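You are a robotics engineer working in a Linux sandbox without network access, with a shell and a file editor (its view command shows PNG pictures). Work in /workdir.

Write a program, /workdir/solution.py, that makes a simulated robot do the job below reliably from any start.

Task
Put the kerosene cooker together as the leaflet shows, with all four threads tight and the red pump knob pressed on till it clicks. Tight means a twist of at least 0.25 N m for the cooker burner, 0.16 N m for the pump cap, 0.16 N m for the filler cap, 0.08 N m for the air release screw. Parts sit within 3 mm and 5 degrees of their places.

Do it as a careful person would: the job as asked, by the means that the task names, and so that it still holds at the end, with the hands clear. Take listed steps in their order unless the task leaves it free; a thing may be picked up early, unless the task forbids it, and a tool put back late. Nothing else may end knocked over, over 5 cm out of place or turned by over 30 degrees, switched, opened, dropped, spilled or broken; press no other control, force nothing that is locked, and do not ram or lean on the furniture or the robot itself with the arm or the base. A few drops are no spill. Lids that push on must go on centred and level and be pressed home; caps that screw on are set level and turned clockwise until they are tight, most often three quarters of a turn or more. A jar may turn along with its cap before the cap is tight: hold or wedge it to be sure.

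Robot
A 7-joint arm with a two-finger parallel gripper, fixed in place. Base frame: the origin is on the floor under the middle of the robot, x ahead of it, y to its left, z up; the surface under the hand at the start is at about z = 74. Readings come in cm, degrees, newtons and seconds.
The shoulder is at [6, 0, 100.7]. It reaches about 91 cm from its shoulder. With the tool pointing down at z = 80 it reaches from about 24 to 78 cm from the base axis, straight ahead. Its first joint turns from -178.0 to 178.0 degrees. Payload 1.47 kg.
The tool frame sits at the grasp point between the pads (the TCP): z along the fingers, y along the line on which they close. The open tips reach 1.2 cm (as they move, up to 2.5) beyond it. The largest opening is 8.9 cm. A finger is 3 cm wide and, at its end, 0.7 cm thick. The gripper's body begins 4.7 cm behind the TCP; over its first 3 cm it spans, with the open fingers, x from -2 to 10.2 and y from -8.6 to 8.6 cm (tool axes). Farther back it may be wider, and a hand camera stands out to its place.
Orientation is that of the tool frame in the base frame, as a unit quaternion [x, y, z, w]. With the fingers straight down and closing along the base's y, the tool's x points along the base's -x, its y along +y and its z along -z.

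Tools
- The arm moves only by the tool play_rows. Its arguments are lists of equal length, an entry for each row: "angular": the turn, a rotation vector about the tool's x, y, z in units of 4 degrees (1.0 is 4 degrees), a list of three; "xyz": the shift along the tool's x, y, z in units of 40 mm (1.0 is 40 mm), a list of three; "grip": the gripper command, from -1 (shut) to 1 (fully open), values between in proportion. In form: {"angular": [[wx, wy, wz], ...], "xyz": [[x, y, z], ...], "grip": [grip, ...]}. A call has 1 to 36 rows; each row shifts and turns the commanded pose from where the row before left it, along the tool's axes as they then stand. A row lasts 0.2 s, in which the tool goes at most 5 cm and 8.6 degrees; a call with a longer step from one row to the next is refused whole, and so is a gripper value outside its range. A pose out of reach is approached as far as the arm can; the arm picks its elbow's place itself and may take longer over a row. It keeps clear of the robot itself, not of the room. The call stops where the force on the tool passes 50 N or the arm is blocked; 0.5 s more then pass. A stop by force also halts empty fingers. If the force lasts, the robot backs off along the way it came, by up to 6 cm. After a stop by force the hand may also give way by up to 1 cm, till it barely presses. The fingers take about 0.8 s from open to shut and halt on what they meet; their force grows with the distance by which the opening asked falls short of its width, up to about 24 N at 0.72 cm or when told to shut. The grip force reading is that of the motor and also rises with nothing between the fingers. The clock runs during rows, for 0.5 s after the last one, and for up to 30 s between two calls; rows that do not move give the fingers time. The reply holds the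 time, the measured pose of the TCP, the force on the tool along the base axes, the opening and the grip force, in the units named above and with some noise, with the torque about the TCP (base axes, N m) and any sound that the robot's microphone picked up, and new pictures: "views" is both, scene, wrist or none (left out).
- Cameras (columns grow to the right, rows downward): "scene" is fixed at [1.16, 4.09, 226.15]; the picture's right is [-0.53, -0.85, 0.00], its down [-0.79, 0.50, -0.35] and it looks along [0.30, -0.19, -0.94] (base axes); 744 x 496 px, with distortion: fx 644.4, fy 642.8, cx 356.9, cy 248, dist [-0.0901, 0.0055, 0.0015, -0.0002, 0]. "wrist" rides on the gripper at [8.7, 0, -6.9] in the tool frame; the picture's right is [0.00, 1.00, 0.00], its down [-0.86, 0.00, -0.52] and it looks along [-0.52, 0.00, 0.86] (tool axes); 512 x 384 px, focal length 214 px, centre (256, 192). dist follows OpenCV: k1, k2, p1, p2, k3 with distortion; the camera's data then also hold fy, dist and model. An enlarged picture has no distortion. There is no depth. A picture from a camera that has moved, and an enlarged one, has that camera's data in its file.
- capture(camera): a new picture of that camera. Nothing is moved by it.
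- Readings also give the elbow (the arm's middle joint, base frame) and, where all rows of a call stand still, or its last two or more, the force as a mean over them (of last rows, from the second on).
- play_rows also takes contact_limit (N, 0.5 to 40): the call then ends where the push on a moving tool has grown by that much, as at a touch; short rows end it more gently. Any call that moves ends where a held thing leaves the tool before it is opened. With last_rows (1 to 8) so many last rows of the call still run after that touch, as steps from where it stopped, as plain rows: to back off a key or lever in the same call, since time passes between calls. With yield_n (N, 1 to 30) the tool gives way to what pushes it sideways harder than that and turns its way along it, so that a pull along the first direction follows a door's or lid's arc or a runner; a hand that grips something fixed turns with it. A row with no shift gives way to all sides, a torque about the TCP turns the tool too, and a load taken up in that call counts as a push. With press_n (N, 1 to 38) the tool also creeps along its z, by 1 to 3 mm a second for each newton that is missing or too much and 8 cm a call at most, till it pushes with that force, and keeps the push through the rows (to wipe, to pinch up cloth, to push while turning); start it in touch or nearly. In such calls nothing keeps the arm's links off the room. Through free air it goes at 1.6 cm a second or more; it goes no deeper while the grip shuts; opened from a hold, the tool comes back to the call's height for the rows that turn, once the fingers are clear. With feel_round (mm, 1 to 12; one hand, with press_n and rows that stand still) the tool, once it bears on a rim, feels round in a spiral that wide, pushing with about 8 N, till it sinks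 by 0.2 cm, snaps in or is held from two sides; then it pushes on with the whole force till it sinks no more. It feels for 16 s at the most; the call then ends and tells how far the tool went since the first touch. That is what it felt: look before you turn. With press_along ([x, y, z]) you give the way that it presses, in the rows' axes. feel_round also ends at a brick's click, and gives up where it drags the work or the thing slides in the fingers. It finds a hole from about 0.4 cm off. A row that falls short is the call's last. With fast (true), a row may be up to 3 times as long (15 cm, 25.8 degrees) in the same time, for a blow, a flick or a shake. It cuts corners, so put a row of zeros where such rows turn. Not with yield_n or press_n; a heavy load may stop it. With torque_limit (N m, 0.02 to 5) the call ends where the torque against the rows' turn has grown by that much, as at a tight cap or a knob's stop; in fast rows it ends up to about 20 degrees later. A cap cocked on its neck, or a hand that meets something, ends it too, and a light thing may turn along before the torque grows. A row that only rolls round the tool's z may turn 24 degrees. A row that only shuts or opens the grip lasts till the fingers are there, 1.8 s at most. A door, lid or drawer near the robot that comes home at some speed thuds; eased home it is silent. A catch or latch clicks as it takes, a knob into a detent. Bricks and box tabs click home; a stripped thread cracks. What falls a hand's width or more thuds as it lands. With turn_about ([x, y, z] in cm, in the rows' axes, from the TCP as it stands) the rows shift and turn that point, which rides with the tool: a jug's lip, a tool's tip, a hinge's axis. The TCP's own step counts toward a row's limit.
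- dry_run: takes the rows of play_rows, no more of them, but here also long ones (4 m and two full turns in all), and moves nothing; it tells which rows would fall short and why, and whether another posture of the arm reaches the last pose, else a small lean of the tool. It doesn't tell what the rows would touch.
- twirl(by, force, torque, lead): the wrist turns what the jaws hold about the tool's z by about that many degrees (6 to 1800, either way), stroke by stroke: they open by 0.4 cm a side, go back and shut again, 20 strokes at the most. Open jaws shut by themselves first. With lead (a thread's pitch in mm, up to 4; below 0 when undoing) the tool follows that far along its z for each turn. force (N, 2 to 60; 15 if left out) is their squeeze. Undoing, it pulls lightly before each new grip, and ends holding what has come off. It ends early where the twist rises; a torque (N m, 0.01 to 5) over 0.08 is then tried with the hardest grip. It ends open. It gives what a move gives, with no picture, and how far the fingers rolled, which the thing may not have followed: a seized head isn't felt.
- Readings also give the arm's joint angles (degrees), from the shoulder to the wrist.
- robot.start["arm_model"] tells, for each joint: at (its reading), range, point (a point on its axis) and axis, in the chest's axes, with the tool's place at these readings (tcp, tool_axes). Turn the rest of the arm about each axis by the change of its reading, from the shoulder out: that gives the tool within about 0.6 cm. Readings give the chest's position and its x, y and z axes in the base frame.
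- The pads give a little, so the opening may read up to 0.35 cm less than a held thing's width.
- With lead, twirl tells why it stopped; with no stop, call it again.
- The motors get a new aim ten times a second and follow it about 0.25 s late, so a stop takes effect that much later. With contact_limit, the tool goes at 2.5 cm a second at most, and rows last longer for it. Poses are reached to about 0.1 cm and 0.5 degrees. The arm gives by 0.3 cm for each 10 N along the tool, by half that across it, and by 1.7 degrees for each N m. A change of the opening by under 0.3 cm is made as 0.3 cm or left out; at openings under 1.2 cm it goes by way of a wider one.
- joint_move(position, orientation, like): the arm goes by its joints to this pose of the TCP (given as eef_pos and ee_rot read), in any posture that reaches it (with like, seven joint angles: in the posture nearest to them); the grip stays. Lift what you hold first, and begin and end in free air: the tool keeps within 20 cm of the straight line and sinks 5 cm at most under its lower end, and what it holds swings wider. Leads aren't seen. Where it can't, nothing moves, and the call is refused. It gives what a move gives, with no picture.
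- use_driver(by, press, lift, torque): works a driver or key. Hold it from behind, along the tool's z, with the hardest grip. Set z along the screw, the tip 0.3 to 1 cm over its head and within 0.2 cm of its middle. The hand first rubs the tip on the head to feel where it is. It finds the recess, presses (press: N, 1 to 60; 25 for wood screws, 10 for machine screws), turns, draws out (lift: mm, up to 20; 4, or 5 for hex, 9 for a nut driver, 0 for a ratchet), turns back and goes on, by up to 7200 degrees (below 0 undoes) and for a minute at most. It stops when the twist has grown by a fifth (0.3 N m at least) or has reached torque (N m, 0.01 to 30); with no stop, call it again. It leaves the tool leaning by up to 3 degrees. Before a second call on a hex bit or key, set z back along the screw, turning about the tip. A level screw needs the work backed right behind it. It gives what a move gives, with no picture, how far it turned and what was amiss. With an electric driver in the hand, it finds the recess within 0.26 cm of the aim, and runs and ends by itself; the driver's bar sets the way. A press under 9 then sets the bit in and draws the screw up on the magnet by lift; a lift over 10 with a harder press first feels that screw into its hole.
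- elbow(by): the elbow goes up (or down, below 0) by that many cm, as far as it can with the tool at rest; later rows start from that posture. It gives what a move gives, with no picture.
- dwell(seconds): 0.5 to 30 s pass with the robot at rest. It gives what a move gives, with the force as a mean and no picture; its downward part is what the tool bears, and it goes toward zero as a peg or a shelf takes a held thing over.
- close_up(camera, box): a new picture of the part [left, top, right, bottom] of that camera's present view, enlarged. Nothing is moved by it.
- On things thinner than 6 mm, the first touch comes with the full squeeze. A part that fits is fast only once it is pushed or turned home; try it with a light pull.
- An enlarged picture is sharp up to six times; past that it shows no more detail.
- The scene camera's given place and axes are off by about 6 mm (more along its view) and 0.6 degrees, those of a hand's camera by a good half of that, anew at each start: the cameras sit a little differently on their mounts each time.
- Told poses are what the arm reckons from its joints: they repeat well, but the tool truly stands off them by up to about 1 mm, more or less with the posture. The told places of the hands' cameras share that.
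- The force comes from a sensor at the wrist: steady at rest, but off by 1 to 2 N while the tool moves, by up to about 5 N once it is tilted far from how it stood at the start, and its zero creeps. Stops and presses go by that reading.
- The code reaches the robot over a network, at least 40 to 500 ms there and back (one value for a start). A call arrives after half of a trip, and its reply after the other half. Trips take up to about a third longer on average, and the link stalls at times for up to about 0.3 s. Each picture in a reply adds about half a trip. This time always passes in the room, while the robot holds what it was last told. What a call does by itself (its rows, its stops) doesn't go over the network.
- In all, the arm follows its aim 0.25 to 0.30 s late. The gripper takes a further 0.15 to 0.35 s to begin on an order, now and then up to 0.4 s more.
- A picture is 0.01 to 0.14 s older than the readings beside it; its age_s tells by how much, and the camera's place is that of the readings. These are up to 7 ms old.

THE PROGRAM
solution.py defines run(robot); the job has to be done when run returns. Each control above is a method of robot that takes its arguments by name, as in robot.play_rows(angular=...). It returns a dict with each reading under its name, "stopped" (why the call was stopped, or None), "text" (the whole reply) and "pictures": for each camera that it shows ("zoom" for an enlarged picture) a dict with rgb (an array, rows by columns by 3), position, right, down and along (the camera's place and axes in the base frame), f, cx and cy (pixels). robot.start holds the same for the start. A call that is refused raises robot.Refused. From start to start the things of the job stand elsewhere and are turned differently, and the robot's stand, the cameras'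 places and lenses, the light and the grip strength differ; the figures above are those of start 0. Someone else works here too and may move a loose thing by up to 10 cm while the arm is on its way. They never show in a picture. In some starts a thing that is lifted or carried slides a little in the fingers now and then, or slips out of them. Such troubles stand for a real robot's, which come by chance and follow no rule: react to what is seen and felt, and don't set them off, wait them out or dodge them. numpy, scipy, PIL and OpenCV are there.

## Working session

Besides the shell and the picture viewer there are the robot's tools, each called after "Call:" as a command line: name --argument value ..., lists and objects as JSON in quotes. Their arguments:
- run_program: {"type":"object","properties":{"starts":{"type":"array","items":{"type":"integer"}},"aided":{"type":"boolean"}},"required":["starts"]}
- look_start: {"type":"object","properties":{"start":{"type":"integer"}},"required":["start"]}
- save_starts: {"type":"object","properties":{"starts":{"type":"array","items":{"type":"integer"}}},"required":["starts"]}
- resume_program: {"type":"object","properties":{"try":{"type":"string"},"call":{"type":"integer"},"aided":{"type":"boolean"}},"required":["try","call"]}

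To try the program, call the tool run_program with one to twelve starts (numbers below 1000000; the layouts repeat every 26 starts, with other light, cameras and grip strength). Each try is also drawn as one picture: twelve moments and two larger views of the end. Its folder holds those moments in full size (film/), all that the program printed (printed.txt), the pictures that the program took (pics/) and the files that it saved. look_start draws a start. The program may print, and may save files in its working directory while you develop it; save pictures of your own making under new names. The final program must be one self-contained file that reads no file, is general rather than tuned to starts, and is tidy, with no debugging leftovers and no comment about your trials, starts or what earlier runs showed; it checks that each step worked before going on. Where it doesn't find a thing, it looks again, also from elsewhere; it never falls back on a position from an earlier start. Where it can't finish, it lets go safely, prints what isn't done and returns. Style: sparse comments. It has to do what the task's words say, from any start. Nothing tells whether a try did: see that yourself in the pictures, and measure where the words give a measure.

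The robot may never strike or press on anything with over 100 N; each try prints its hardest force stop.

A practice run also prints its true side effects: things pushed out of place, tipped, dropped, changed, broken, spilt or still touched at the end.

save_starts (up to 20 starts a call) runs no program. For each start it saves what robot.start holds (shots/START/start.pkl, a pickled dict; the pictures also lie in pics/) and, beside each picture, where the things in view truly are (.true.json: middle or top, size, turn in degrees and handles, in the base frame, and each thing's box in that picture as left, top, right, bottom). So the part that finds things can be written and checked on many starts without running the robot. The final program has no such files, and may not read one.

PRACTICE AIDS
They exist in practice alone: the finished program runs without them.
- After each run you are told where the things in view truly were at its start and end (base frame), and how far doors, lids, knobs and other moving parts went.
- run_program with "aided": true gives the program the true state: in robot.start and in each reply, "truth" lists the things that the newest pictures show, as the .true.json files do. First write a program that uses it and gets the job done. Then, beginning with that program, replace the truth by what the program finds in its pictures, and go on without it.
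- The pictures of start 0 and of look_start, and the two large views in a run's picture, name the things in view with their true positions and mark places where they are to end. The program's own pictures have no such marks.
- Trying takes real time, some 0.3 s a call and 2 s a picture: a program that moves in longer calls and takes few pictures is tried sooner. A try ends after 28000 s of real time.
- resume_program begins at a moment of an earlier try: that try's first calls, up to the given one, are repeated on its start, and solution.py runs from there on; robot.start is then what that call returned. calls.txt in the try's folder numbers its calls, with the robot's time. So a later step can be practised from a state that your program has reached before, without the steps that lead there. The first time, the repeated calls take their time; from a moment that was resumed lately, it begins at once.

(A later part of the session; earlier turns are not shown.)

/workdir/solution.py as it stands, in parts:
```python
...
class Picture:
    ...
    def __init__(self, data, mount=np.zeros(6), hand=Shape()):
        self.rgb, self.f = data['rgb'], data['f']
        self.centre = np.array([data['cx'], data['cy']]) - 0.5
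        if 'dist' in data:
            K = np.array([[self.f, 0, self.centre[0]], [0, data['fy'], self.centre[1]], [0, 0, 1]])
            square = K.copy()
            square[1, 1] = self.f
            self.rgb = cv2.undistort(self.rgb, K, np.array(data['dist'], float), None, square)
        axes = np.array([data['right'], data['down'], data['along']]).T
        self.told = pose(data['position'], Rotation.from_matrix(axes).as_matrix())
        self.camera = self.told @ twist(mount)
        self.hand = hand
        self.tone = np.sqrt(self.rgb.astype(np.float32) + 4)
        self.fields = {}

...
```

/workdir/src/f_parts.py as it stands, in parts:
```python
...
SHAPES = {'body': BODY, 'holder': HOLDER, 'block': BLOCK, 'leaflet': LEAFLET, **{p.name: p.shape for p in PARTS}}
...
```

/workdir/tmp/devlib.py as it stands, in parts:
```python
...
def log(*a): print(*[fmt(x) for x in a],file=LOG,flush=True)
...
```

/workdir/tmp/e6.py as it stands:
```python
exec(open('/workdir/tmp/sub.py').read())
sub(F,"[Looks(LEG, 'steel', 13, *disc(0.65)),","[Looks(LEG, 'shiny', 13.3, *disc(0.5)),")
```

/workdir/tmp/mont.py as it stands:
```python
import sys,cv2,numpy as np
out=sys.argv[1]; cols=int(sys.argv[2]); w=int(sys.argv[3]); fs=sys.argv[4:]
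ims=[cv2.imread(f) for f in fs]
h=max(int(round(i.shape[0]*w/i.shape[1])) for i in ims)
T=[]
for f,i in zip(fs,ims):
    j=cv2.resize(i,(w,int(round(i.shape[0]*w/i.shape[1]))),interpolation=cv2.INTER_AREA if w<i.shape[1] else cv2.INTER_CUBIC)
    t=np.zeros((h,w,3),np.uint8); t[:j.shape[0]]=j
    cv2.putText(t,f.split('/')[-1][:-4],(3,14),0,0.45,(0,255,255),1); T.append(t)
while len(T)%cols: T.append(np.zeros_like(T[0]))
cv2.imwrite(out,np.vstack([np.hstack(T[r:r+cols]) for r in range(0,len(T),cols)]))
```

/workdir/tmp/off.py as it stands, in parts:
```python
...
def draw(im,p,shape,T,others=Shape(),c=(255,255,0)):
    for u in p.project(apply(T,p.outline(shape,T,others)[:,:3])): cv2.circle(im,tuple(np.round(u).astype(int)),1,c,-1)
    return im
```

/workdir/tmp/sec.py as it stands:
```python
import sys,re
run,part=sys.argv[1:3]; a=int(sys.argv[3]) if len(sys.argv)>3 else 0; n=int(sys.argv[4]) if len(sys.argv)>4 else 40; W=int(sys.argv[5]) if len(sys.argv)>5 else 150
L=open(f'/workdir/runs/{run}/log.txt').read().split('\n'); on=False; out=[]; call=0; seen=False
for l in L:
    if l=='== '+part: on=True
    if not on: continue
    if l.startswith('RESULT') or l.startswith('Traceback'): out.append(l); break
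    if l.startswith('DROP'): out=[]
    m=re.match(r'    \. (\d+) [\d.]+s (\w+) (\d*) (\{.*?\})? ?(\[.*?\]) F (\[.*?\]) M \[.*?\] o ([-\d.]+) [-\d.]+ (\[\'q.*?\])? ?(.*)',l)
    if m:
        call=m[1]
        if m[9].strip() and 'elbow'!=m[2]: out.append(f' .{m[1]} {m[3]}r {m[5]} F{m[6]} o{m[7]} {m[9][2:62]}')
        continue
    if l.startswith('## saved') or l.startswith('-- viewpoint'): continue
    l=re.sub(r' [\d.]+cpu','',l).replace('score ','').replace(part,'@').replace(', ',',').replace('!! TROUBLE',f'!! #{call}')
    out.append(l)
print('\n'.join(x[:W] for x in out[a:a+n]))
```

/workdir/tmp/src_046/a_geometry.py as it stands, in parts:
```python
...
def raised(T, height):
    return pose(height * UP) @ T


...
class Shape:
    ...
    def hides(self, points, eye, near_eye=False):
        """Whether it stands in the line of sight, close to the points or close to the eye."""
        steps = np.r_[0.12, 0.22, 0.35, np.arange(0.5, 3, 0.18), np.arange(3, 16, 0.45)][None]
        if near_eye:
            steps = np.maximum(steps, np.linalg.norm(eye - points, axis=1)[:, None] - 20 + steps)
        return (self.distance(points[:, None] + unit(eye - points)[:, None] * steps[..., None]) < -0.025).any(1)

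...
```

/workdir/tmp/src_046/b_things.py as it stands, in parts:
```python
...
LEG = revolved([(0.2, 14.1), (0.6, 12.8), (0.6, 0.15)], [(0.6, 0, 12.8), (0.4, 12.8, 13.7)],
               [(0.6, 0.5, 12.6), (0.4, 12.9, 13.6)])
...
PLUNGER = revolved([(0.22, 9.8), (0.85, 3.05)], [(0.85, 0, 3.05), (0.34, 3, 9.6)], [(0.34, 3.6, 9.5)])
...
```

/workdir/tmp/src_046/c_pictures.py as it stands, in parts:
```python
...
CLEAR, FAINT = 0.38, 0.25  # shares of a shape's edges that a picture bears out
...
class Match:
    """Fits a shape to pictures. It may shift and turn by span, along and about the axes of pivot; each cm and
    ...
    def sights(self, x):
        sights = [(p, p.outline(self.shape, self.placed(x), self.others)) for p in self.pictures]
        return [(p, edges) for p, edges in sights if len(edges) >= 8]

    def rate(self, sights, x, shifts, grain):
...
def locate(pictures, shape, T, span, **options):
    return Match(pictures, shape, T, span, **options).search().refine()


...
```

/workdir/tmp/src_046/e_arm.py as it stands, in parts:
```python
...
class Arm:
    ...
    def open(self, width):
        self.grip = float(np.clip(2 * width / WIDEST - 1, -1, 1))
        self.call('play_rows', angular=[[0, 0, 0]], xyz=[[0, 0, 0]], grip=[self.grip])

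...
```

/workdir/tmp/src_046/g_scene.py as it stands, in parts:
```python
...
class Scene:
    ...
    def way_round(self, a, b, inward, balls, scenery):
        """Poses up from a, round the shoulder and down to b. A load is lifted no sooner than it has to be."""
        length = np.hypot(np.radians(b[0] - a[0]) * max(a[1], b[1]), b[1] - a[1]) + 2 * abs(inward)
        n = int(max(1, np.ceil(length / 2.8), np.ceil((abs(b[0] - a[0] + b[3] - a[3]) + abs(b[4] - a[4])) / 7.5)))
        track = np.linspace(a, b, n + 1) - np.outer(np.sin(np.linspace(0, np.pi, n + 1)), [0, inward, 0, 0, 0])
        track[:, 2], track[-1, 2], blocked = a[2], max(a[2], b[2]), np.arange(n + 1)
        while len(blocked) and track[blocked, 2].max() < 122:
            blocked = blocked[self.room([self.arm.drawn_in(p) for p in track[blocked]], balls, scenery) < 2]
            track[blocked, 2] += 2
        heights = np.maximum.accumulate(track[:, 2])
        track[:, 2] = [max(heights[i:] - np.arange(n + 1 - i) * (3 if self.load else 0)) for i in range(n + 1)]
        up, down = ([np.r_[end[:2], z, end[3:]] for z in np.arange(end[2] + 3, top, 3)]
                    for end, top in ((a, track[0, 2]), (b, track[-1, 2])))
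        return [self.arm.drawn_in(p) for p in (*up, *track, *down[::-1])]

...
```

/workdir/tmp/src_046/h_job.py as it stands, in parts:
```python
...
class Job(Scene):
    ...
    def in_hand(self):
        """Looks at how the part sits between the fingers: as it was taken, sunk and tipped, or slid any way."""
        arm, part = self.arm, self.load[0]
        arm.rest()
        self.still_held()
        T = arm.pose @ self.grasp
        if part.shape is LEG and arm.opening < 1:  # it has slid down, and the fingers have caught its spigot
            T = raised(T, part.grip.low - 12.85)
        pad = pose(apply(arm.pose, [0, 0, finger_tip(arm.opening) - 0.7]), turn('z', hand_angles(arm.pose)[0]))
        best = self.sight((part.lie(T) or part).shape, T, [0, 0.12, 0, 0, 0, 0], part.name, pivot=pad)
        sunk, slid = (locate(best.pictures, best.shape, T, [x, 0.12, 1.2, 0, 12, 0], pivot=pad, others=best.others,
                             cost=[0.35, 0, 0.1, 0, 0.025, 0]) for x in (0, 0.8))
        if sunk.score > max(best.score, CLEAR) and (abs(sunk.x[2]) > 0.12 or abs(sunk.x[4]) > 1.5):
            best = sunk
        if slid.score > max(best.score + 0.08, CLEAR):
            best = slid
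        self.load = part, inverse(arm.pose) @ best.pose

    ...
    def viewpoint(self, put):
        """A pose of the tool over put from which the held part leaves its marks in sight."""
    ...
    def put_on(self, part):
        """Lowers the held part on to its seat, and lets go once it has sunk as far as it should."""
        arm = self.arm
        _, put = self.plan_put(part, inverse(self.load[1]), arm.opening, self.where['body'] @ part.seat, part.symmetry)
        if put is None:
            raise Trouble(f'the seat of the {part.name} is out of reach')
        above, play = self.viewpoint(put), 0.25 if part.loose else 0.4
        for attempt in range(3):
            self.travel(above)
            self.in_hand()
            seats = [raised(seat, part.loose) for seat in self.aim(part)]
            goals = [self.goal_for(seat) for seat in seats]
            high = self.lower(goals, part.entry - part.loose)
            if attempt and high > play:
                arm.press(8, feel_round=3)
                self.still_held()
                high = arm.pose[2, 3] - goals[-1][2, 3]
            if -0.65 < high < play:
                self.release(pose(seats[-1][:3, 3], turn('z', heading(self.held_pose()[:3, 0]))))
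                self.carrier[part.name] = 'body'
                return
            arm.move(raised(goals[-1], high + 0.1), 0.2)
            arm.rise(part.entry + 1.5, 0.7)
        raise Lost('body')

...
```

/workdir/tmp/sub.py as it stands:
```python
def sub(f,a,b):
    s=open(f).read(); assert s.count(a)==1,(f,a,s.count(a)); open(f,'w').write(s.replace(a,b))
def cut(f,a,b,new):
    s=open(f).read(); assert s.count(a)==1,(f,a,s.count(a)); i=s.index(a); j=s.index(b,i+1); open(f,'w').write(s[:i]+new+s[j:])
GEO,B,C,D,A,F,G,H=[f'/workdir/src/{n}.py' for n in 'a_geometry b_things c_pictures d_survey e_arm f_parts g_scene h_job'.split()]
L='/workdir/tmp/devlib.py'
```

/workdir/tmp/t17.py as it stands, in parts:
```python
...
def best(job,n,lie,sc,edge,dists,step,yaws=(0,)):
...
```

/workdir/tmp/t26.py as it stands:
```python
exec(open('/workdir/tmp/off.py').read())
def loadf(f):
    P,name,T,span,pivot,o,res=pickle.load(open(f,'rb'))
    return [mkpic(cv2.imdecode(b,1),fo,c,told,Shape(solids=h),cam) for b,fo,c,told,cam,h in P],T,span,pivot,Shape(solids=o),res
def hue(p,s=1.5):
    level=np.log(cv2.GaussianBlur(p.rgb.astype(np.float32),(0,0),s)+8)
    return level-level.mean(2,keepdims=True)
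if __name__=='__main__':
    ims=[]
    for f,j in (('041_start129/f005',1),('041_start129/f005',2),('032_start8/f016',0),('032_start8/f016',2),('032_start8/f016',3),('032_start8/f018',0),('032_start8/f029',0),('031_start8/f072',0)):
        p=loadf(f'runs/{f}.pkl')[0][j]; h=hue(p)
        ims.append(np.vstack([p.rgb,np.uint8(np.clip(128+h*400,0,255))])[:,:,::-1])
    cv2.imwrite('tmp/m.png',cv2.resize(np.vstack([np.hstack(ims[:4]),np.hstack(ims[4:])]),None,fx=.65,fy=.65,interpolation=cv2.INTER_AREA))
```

```bash
cd /workdir && python3 tmp/sec.py 046_start137 'spirit cup' 0 22 140; echo; python3 tmp/sec.py 046_start131 'leg 2' 0 34 140; grep calibrate runs/046_start13[17]/log.txt | cut -c1-150
```

```text
== @
-- plan @ ((0,0),[66.0,84.0,77.0,-6.0,34.0])
  fit 1 @ 0.53 n 162 x [-0.0,0.11] at [40.57,76.72,74.0]
  fit 2 @ 0.66 n 162 x [0.02,-0.01] at [40.59,76.71,74.0]
  fit 3 @ 0.55 n 161 x [0.04] at [54.06,40.42,87.39]
  fit 4 @ 0.52 n 161 x [0.03,0.04,-1.72] at [54.1,40.45,87.42]
  fit 5 @ 0.58 n 161 x [0.03,0.04,0.01,0.01] at [54.08,40.43,87.39]
  fit 6 stud 0.25 n 23 x [-0.01,0.03] at [54.03,40.37,74.0]
!! #81 the body is not where it was
-- note 101 missing [] {'body': [54.1,40.3,-153,0]}
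  fit 7 @ 0.54 n 162 x [0.04] at [54.09,40.3,87.45]
  fit 8 @ 0.51 n 162 x [0.04,0.05,-1.58] at [54.12,40.33,87.48]
  fit 9 @ 0.38 n 162 x [0.03,0.04,-0.01,0.45] at [54.09,40.31,87.44]
  fit 10 stud 0.12 n 32 x [0.01,0.0] at [54.1,40.32,74.0]
!! #104 the body is not where it was
-- note 123 missing [] {'body': [54.1,40.3,-153,0]}
  fit 11 @ 0.55 n 162 x [0.04] at [54.11,40.43,87.48]
  fit 12 @ 0.52 n 162 x [0.04,0.03,-1.45] at [54.14,40.46,87.5]
  fit 13 @ 0.39 n 162 x [0.03,0.04,-0.01,0.23] at [54.12,40.45,87.48]
  fit 14 stud 0.14 n 45 x [-0.06,0.03] at [54.06,40.36,74.0]
!! #126 the body is not where it was
-- note 145 missing [] {'body': [54.1,40.3,-153,0]}

== @
-- plan @ ((0,0),[23.0,62.0,87.0,2.0,-0.0])
  fit 44 leg 1 0.73 n 93 x [0.13,-0.07] at [63.44,23.78,74.6]
  fit 45 leg 1 0.69 n 93 x [-0.0,-0.02] at [63.43,23.77,74.6]
  fit 46 leg 1 0.3 n 100 x [-0.02] at [69.32,12.44,83.58]
  fit 47 leg 1 0.34 n 101 x [-0.03,-0.22,-0.35] at [69.38,12.46,83.36]
  fit 48 leg 1 0.33 n 101 x [0.07,-0.02,-0.16,-0.02] at [69.38,12.46,83.42]
  fit 49 socket 1 0.52 n 55 x [0.01,0.03] at [69.27,12.48,74.0]
 .322 36r [69.39, 12.48, 90.05] F[0.4, 0.4, 0.3] o1.15 stopped in row 21: the force on the tool chang']
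  fit 50 leg 1 0.35 n 106 x [-0.01] at [69.23,12.48,83.68]
  fit 51 leg 1 0.34 n 106 x [-0.0,0.02,-0.8] at [69.38,12.52,83.71]
  fit 52 leg 1 0.26 n 74 x [-0.19,-0.01,0.47,-2.06] at [69.43,12.53,84.16]
  fit 53 socket 1 0.52 n 55 x [-0.03,-0.02] at [69.24,12.47,74.0]
 .333 36r [69.3, 12.49, 90.02] F[0.3, 0.2, 0.5] o1.15 stopped in row 21: the force on the tool chang']
 .334 10r [69.48, 12.57, 89.85] F[-1.09, 0.58, 7.35] o1.15 the tool went since the first touch: [0.16, 0.14, -0.18]']
  fit 54 leg 1 0.37 n 106 x [-0.0] at [69.24,12.38,83.65]
  fit 55 leg 1 0.35 n 106 x [0.0,0.03,-0.5] at [69.33,12.4,83.68]
  fit 56 leg 1 0.27 n 90 x [0.22,0.01,0.66,0.08] at [69.43,12.43,84.31]
  fit 57 socket 1 0.57 n 55 x [0.01,0.01] at [69.25,12.48,74.0]
 .343 36r [69.26, 12.5, 89.84] F[0.1, 0.2, 0.9] o1.15 stopped in row 22: the force on the tool chang']
 .344 10r [69.4, 12.31, 89.68] F[-1.19, -0.1, 7.42] o1.15 the tool went since the first touch: [0.07, -0.18, -0.18]']
!! #346 the body is not where it was
-- note 363 missing [] {'body': [63.9,3.4,-75,0]}
  fit 58 leg 1 0.34 n 103 x [0.03] at [69.38,12.65,83.71]
  fit 59 leg 1 0.36 n 89 x [0.03,0.52,-0.32] at [69.44,12.66,84.23]
  fit 60 leg 1 0.36 n 89 x [-0.02,0.03,0.51,-0.37] at [69.42,12.66,84.22]
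  fit 61 socket 1 0.48 n 55 x [0.01,-0.04] at [69.26,12.49,74.0]
 .375 36r [69.36, 12.52, 89.66] F[0.7, 0.0, 0.4] o1.15 stopped in row 23: the force on the tool chang']
  fit 62 leg 1 0.31 n 98 x [-0.03] at [69.28,12.49,83.69]
  fit 63 leg 1 0.31 n 100 x [-0.03,0.06,-0.65] at [69.4,12.52,83.75]
  fit 64 leg 1 0.3 n 81 x [0.07,-0.03,0.63,0.27] at [69.3,12.49,84.32]
  fit 65 socket 1 0.54 n 55 x [-0.01,-0.01] at [69.25,12.48,74.0]
 .384 36r [69.32, 12.48, 89.68] F[0.7, 0.0, 0.6] o1.15 stopped in row 24: the force on the tool chang']
 .385 10r [69.38, 12.74, 89.5] F[-0.39, -0.7, 7.65] o1.18 the tool went since the first touch: [-0.04, 0.22, -0.15]']
runs/046_start131/log.txt:-- calibrate ([-0.05, -0.13, 0.33, 0.07, -0.29, -0.09], [66.17, 2.61], -71.68) 6.1cpu
runs/046_start137/log.txt:-- calibrate ([-0.2, 0.13, 0.33, -0.45, 0.27, 0.13], [54.04, 40.35], -153.11) 5.4cpu
```

```bash
cd /workdir && R=runs/046_start137; Q=runs/046_start131; python3 tmp/mont.py tmp/m.png 4 360 $R/f006_0* $R/f010_0* $R/f014_0* $R/f003_0* $Q/f046_0* $Q/f049_0* $Q/f059_0* $Q/f045_0*; grep -n "leg 2" -A300 $Q/log.txt | grep "^[0-9]*-    \. \(31[0-9]\|32[0-2]\|39[89]\|4[0-3][0-9]\) .*rows" | sed 's/ M \[/ M[/; s/^[0-9]*-    //' | cut -c1-150 | awk 'NR<9 || NR>14' | head -20
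```

```text
. 310 583.5s rows 5 {'contact_limit': 8} [63.4, 23.75, 92.23] F [0.6, 0.3, 0.0] M[-0.04, 0.07, 0.01] o 2.81 0.2  
. 313 589.5s rows 17 {'contact_limit': 6} [63.47, 23.74, 87.29] F [0.1, 0.6, -0.1] M[-0.09, 0.0, 0.01] o 2.81 0.1  
. 314 591.0s rows 1  [63.47, 23.75, 87.32] F [0.37, 0.46, 0.03] M[-0.03, 0.01, 0.01] o 1.18 28.1  
. 315 592.8s rows 5  [63.46, 23.8, 92.34] F [0.4, 0.3, -0.8] M[-0.05, 0.03, 0.01] o 1.15 28.0  
. 316 595.8s rows 6  [69.29, 12.43, 96.3] F [0.5, 0.2, -0.7] M[-0.04, 0.05, 0.01] o 1.15 27.9  
. 320 602.4s rows 8 {'contact_limit': 8} [69.3, 12.47, 92.71] F [0.3, 0.3, -0.8] M[-0.06, 0.03, 0.01] o 1.15 27.8  
. 322 608.5s rows 36 {'contact_limit': 5} [69.39, 12.48, 90.05] F [0.4, 0.4, 0.3] M[-0.06, 0.0, 0.01] o 1.15 27.8  ['stopped in row 21: the force on t
. 398 824.3s rows 8  [69.14, 12.48, 102.37] F [0.5, 0.4, -0.5] M[-0.06, 0.04, 0.0] o 1.15 27.9  
. 424 882.5s rows 1  [69.51, 12.48, 93.97] F [0.4, 0.6, 0.1] M[-0.09, 0.02, 0.0] o 1.15 28.6  
. 426 891.7s rows 36 {'contact_limit': 5} [69.46, 12.46, 89.35] F [0.5, 1.1, 1.2] M[-0.12, -0.01, 0.0] o 1.15 27.9  ['stopped in row 36: the force on 
. 427 893.0s rows 1  [69.39, 12.45, 89.34] F [0.28, 0.67, 0.79] M[-0.1, 0.04, 0.0] o 2.41 0.0  
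. 428 894.4s rows 3  [69.4, 12.41, 95.32] F [0.4, 0.8, 0.1] M[-0.13, 0.03, 0.0] o 2.41 0.0  
. 431 897.8s rows 1  [69.37, 12.41, 95.31] F [-0.04, 0.74, 0.46] M[-0.09, -0.04, 0.0] o 2.81 0.0  
. 432 900.3s rows 8  [62.48, 29.19, 95.41] F [-0.2, 0.7, 0.5] M[-0.11, -0.06, 0.0] o 2.81 0.0  
. 433 901.4s rows 1 {'contact_limit': 10} [62.45, 29.06, 94.41] F [-0.1, 0.6, 0.7] M[-0.09, -0.04, 0.0] o 2.81 0.1  
. 436 905.0s rows 5 {'contact_limit': 8} [62.51, 29.08, 92.13] F [0.1, 0.8, 0.6] M[-0.12, -0.02, -0.01] o 2.81 0.1  
. 439 910.8s rows 16 {'contact_limit': 6} [62.54, 29.07, 87.26] F [0.1, 0.5, 0.4] M[-0.08, -0.03, 0.0] o 2.81 0.1  
```

View /workdir/tmp/m.png

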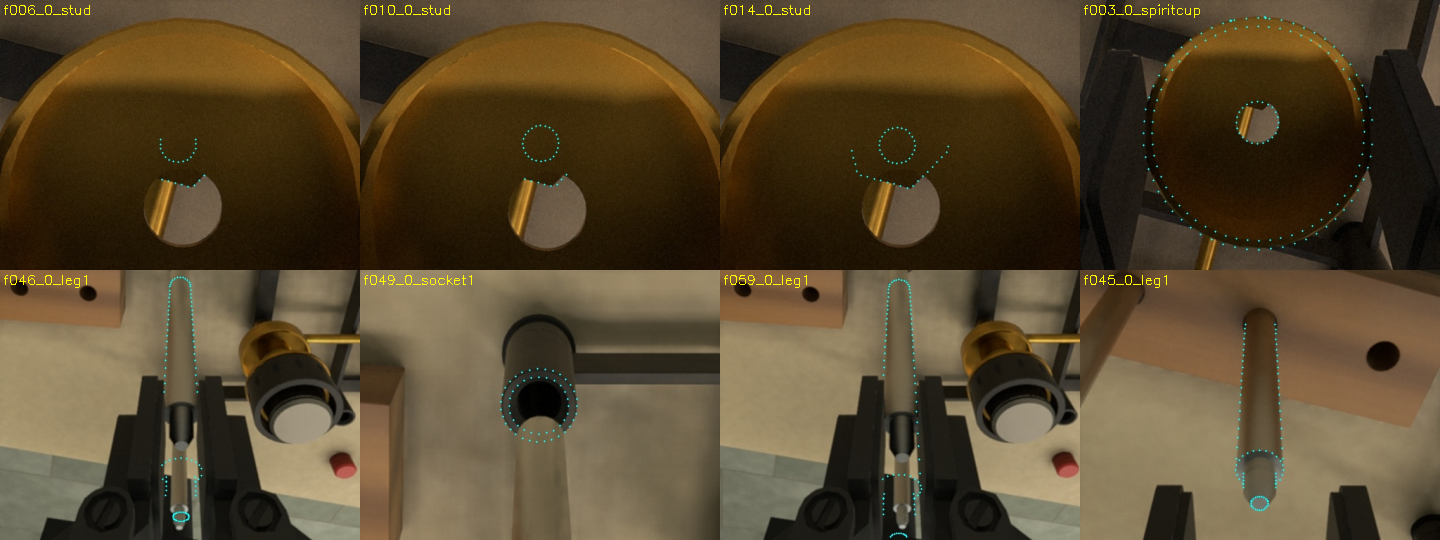

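```bash
cd /workdir && python3 tmp/sec.py 046_start138 'pump cap' 0 20 140; grep -h "^  fit" runs/046_*/log.txt | awk '{n=""; for(i=3;$i!="score";i++) n=n $i; s=$(i+1); if(!(n in lo)||s<lo[n]) lo[n]=s; c[n]++; t[n]+=s; if(s<.38) b[n]++} END{for(n in c) printf "%s n%d mean%.2f lo%.2f <.38:%d | ", n,c[n],t[n]/c[n],lo[n],b[n]}'
```

```text
== @
-- plan @ ((0,0),[-33.0,29.0,77.0,-12.0,0.0])
  fit 105 @ 0.78 n 70 x [-0.13,0.08] at [29.73,-15.68,74.0]
  fit 106 @ 0.75 n 70 x [-0.06,0.02] at [29.67,-15.66,74.0]
  fit 107 @ 0.63 n 68 x [-0.0] at [55.56,-15.69,94.5]
  fit 108 @ 0.66 n 68 x [-0.0,0.02,0.04] at [55.56,-15.69,94.52]
  fit 109 @ 0.63 n 68 x [0.05,-0.0,0.07,-0.43] at [55.62,-15.7,94.57]
  fit 110 plunger 0.7 n 66 x [-0.05,0.04] at [55.48,-15.59,80.0]
  fit 111 pump 0.64 n 61 x [-0.03,-0.01] at [55.49,-15.64,74.0]
 .701 15r [55.35, -15.62, 88.66] F[-1.1, 0.5, 0.3] o3.12 stopped in row 9: the force on the tool change']
  fit 112 @ 0.64 n 68 x [0.0] at [55.52,-15.69,94.48]
  fit 113 @ 0.66 n 68 x [0.0,0.02,-0.01] at [55.52,-15.68,94.5]
  fit 114 @ 0.63 n 68 x [0.05,0.0,0.07,-0.46] at [55.58,-15.7,94.55]
  fit 115 plunger 0.7 n 66 x [-0.06,0.02] at [55.44,-15.62,80.0]
  fit 116 pump 0.69 n 60 x [-0.03,-0.03] at [55.47,-15.67,74.0]
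 .715 16r [55.43, -15.59, 88.77] F[-0.4, 0.2, 0.8] o3.12 stopped in row 8: the force on the tool change']
 .716 10r [55.26, -15.6, 88.06] F[-0.85, -0.13, 6.74] o3.12 the tool went since the first touch: [-0.17, -0.01, -0.7]', 
 .740 35r [55.46, -15.66, 88.15] F[-0.3, 0.7, 0.3] o3.16 stopped in row 13: the torque grew by the amount asked; the 
-- tighten @ {'burner': 1453,'air screw': 2154,'filler cap': 1073,'@': 1070}
  fit 117 @ 0.73 n 60 x [-0.07,0.02] at [55.39,-15.65,85.2]
leg1 n210 mean0.61 lo0.22 <.38:20 | outercap@ n6 mean0.24 lo0.13 <.38:5 | spigot n26 mean0.70 lo0.56 <.38:0 | fillercap n42 mean0.60 lo0.42 <.38:0 | pump n15 mean0.73 lo0.64 <.38:0 | socket1 n38 mean0.69 lo0.48 <.38:0 | windring n48 mean0.62 lo0.23 <.38:1 | stud n21 mean0.52 lo0.12 <.38:5 | pumpcap n45 mean0.68 lo0.57 <.38:0 | airscrew n103 mean0.59 lo0.13 <.38:8 | pansupport n52 mean0.64 lo0.49 <.38:0 | plunger n57 mean0.65 lo0.54 <.38:0 | innercap n48 mean0.64 lo0.51 <.38:0 | burner@ n15 mean0.51 lo0.14 <.38:2 | knob n42 mean0.69 lo0.56 <.38:0 | filler n8 mean0.71 lo0.64 <.38:0 | burner n78 mean0.63 lo0.01 <.38:3 | valve n7 mean0.55 lo0.44 <.38:0 | outercap n57 mean0.62 lo0.01 <.38:3 | spiritcup n60 mean0.61 lo0.37 <.38:1 | 
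```

```bash
cd /workdir && cat > tmp/e7.py <<'E'
exec(open('/workdir/tmp/sub.py').read())
sub(GEO,"np.arange(3, 16, 0.45)][None]","np.arange(3, 16, 0.22 if near_eye else 0.45)][None]")
sub(G,'''        heights = np.maximum.accumulate(track[:, 2])
        track[:, 2] = [max(heights[i:] - np.arange(n + 1 - i) * (3 if self.load else 0)) for i in range(n + 1)]
''','''        track[:, 2] = [max(track[:, 2] - np.abs(np.arange(n + 1) - i) * (3 if self.load else 0)) for i in range(n + 1)]
''')
sub(G,'"""Poses up from a, round the shoulder and down to b. A load is lifted no sooner than it has to be."""','"""Poses up from a, round the shoulder and down to b. A load is carried no higher than it has to be."""')
sub(H,'''        above, play = self.viewpoint(put), 0.25 if part.loose else 0.4
''','''        above, play = self.viewpoint(put), 3 if part.shape is LEG else 0.25 if part.loose else 0.4
''')
sub(H,'''        sunk, slid = (locate(best.pictures, best.shape, T, [x, 0.12, 1.2, 0, 12, 0], pivot=pad, others=best.others,
                             cost=[0.35, 0, 0.1, 0, 0.025, 0]) for x in (0, 0.8))
''','''        depth = 2.2 if part.shape is PLUNGER else 1.2
        sunk, slid = (locate(best.pictures, best.shape, T, [x, 0.12, depth, 0, 12, 0], pivot=pad, others=best.others,
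                             cost=[0.35, 0, 0.12 / depth, 0, 0.025, 0]) for x in (0, 0.8))
''')
E
python3 tmp/e7.py; cat > tmp/t38.py <<'E'
exec(open('/workdir/tmp/t26.py').read().split('if __name')[0])
for f in ('046','050','054','058','062'):
    P,T,span,pivot,o,res=loadf(f'runs/046_start131/f{f}.pkl')
    m=Match(P,LEG,T,[0,.12,0,0,0,0],pivot,o); out=[]
    for dz in np.arange(-3,1.1,.25):
        x=np.array([0,m.x[1]-.02,dz,0,0,0]); out.append(round(float(m.rate(m.sights(x),x,np.zeros((1,3)),.03)[0]),2))
    print(out)
p=P[0]; im=draw(p.rgb[:,:,::-1].copy(),p,LEG,raised(T,-2.1))
P,T,*_=loadf('runs/046_start131/f040.pkl'); im2=draw(P[0].rgb[:,:,::-1].copy(),P[0],LEG,T)
cv2.imwrite('tmp/m.png',cv2.resize(np.hstack([im[:,130:380],im2[:,130:380]]),None,fx=2,fy=2))
E
python3 tmp/t38.py
```

```text
[0.4, 0.39, 0.39, 0.63, 0.43, 0.38, 0.35, 0.32, 0.31, 0.28, 0.3, 0.32, 0.3, 0.29, 0.32, 0.37, 0.37]
[0.38, 0.4, 0.41, 0.58, 0.44, 0.4, 0.34, 0.29, 0.29, 0.25, 0.33, 0.33, 0.33, 0.29, 0.39, 0.43, 0.44]
[0.36, 0.39, 0.39, 0.35, 0.61, 0.44, 0.36, 0.31, 0.29, 0.25, 0.29, 0.36, 0.35, 0.3, 0.38, 0.43, 0.43]
[0.24, 0.23, 0.22, 0.27, 0.19, 0.39, 0.31, 0.19, 0.2, 0.17, 0.2, 0.22, 0.27, 0.21, 0.27, 0.28, 0.3]
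[0.36, 0.37, 0.35, 0.38, 0.33, 0.52, 0.44, 0.34, 0.33, 0.29, 0.3, 0.3, 0.31, 0.26, 0.31, 0.38, 0.39]
```

View /workdir/tmp/m.png

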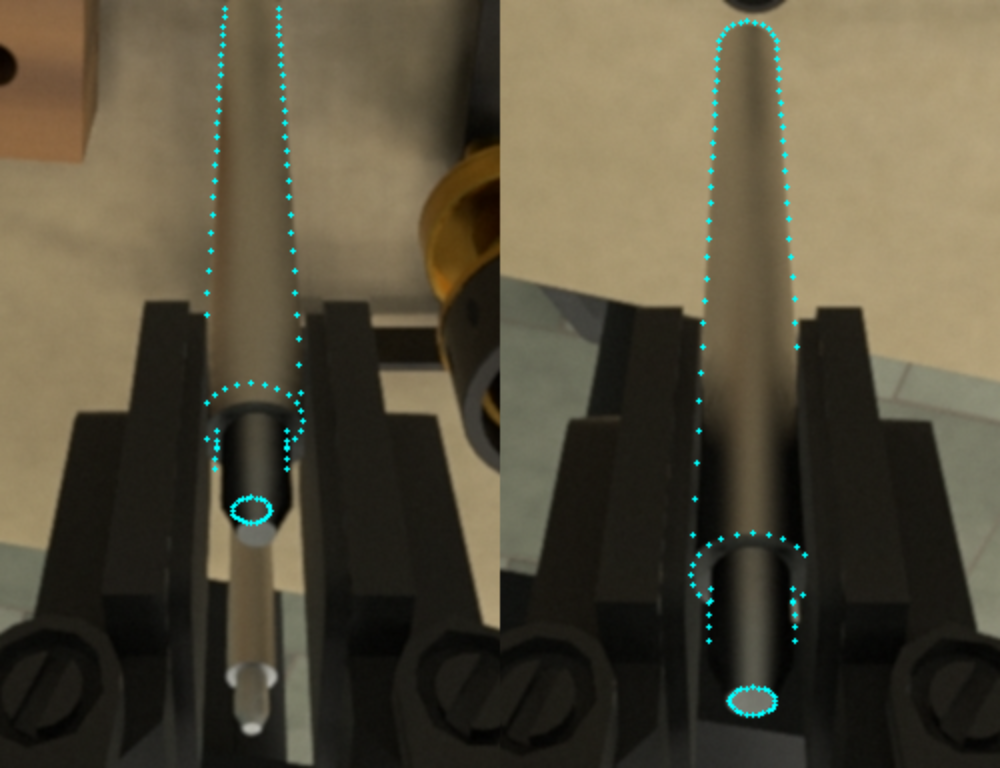

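```bash
cd /workdir && cat > tmp/e8.py <<'E'
exec(open('/workdir/tmp/sub.py').read())
sub(H,"3 if part.shape is LEG else 0.25 if part.loose","0.25 if part.loose")
sub(H,"depth = 2.2 if part.shape is PLUNGER else 1.2","depth = 2.6 if part.height > 8 else 1.2")
E
python3 tmp/e8.py; cat > tmp/t38.py <<'E'
exec(open('/workdir/tmp/t26.py').read().split('if __name')[0])
import re
for run in sys.argv[1:]:
  fits=[l for l in open(f'runs/{run}/log.txt') if l.startswith('  fit')]; out=[]
  for l in fits:
    m=re.match(r'  fit (\d+) (leg 1|plunger) score \S+ n \d+ x \[(\S+)\] at',l)
    if not m: continue
    P,T,span,pivot,o,res=loadf(f'runs/{run}/f{int(m[1]):03d}.pkl'); sh=SHAPES[m[2]]
    best=locate(P,sh,T,span,pivot=pivot,others=o); b=best
    sunk,slid=(locate(P,sh,T,[x,.12,2.6,0,12,0],pivot=pivot,others=o,cost=[.35,0,.12/2.6,0,.025,0]) for x in (0,.8))
    if sunk.score>max(best.score,CLEAR) and (abs(sunk.x[2])>.12 or abs(sunk.x[4])>1.5): best=sunk
    if slid.score>max(best.score+.08,CLEAR): best=slid
    out.append(f'{best.score:.2f}'+('' if best is b else str(np.round(best.x[[0,2,4]],1).tolist())))
  print(run,' '.join(out))
E
(python3 tmp/t38.py 046_start13{1,2,3,4} > tmp/o1.txt & python3 tmp/t38.py 046_start13{5,6,7,8} > tmp/o2.txt; wait; cat tmp/o1.txt tmp/o2.txt)
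```

```text
046_start131 0.71 0.54[0.0, -2.2, 0.6] 0.50[0.0, -2.2, 0.8] 0.47[0.0, -2.0, 1.1] 0.38[0.0, 0.5, -0.3] 0.54[0.0, -1.8, 0.8] 0.35 0.56[0.0, -1.5, -0.6] 0.69 0.57
046_start132 0.65[-0.0, -0.0, -0.5] 0.52 0.70[-0.0, 0.0, -0.0] 0.51[-0.0, 0.0, -0.2] 0.56
046_start133 0.60 0.58 0.64 0.60 0.61
046_start134 0.69[-0.0, -0.1, 0.1] 0.66[0.0, -0.0, 0.2] 0.58[-0.0, -0.1, 0.2] 0.53 0.63
046_start135 0.66[0.0, -0.2, 0.0] 0.61 0.59 0.68 0.76
046_start136 0.60 0.59 0.54 0.56 0.56
046_start137 0.52 0.42 0.46 0.59 0.61
046_start138 0.59 0.62[-0.0, 0.0, -0.1] 0.57 0.52[-0.0, 0.0, -0.3] 0.54
```

```bash
cd /workdir && cat > tmp/e9.py <<'E'
exec(open('/workdir/tmp/sub.py').read())
cut(C,"        if 'dist' in data:","        axes = np.array([data['right']","")
E
python3 tmp/e9.py; ./build.sh; awk 'length>120{print FILENAME": "FNR": "$0}' src/*.py; python3 -m pyflakes solution.py 2>&1 | head; python3 - <<'E'
import re,ast
s=open('/workdir/solution.py').read(); t=ast.parse(s)
names=[n.name for n in ast.walk(t) if isinstance(n,(ast.FunctionDef,ast.ClassDef))]+[x.id for n in t.body if isinstance(n,ast.Assign) for tt in n.targets for x in ast.walk(tt) if isinstance(x,ast.Name)]+list(set(re.findall(r'self\.(\w+)',s)))
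print([n for n in set(names) if len(re.findall(r'\b'+n+r'\b',s))<2]); print(len(s.split('\n')), re.findall(r'\n{4,}.*',s))
E
cat build.sh
```

```text
src/d_survey.py: 163:                     seen = self.patches(looks, load, others, likely(name, CELLS) * free * (inland > looks.inland), count)
src/g_scene.py: 66:         nested = [name for name in self.carried_by('body') if apart(self.where[name], seat) < 1 and name != 'pan support']
src/h_job.py: 162:                 seen.append(1 - np.mean(blocks.hides(points, eye, True) | self.scenery(owner, part.name).hides(points, eye)))
src/h_job.py: 164:             rated.append((min(np.mean(seen), 0.9) - 0.015 * (back + extra) + min(gap - 0.3, self.arm.slack(G) - 0.6, 0), G))
python3.13: No module named pyflakes
['__add__']
1824 ['\n\n\n\n# ---------------------------------------------------------------- finding things on the table', '\n\n\n\n# ---------------------------------------------------------------- the parts and their grips']
#!/bin/sh
cd /workdir; cat src/[a-z]_*.py $1 > solution.py; python3 -m py_compile solution.py
```

```bash
cd /workdir && wc -l src/*.py && awk 'length>120{print FILENAME": "FNR": "$0}' src/*.py
```

```text
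  210 src/a_geometry.py
   61 src/b_things.py
  231 src/c_pictures.py
  169 src/d_survey.py
  207 src/e_arm.py
  172 src/f_parts.py
  228 src/g_scene.py
  545 src/h_job.py
 1823 total
src/d_survey.py: 163:                     seen = self.patches(looks, load, others, likely(name, CELLS) * free * (inland > looks.inland), count)
src/g_scene.py: 66:         nested = [name for name in self.carried_by('body') if apart(self.where[name], seat) < 1 and name != 'pan support']
src/h_job.py: 162:                 seen.append(1 - np.mean(blocks.hides(points, eye, True) | self.scenery(owner, part.name).hides(points, eye)))
src/h_job.py: 164:             rated.append((min(np.mean(seen), 0.9) - 0.015 * (back + extra) + min(gap - 0.3, self.arm.slack(G) - 0.6, 0), G))
```

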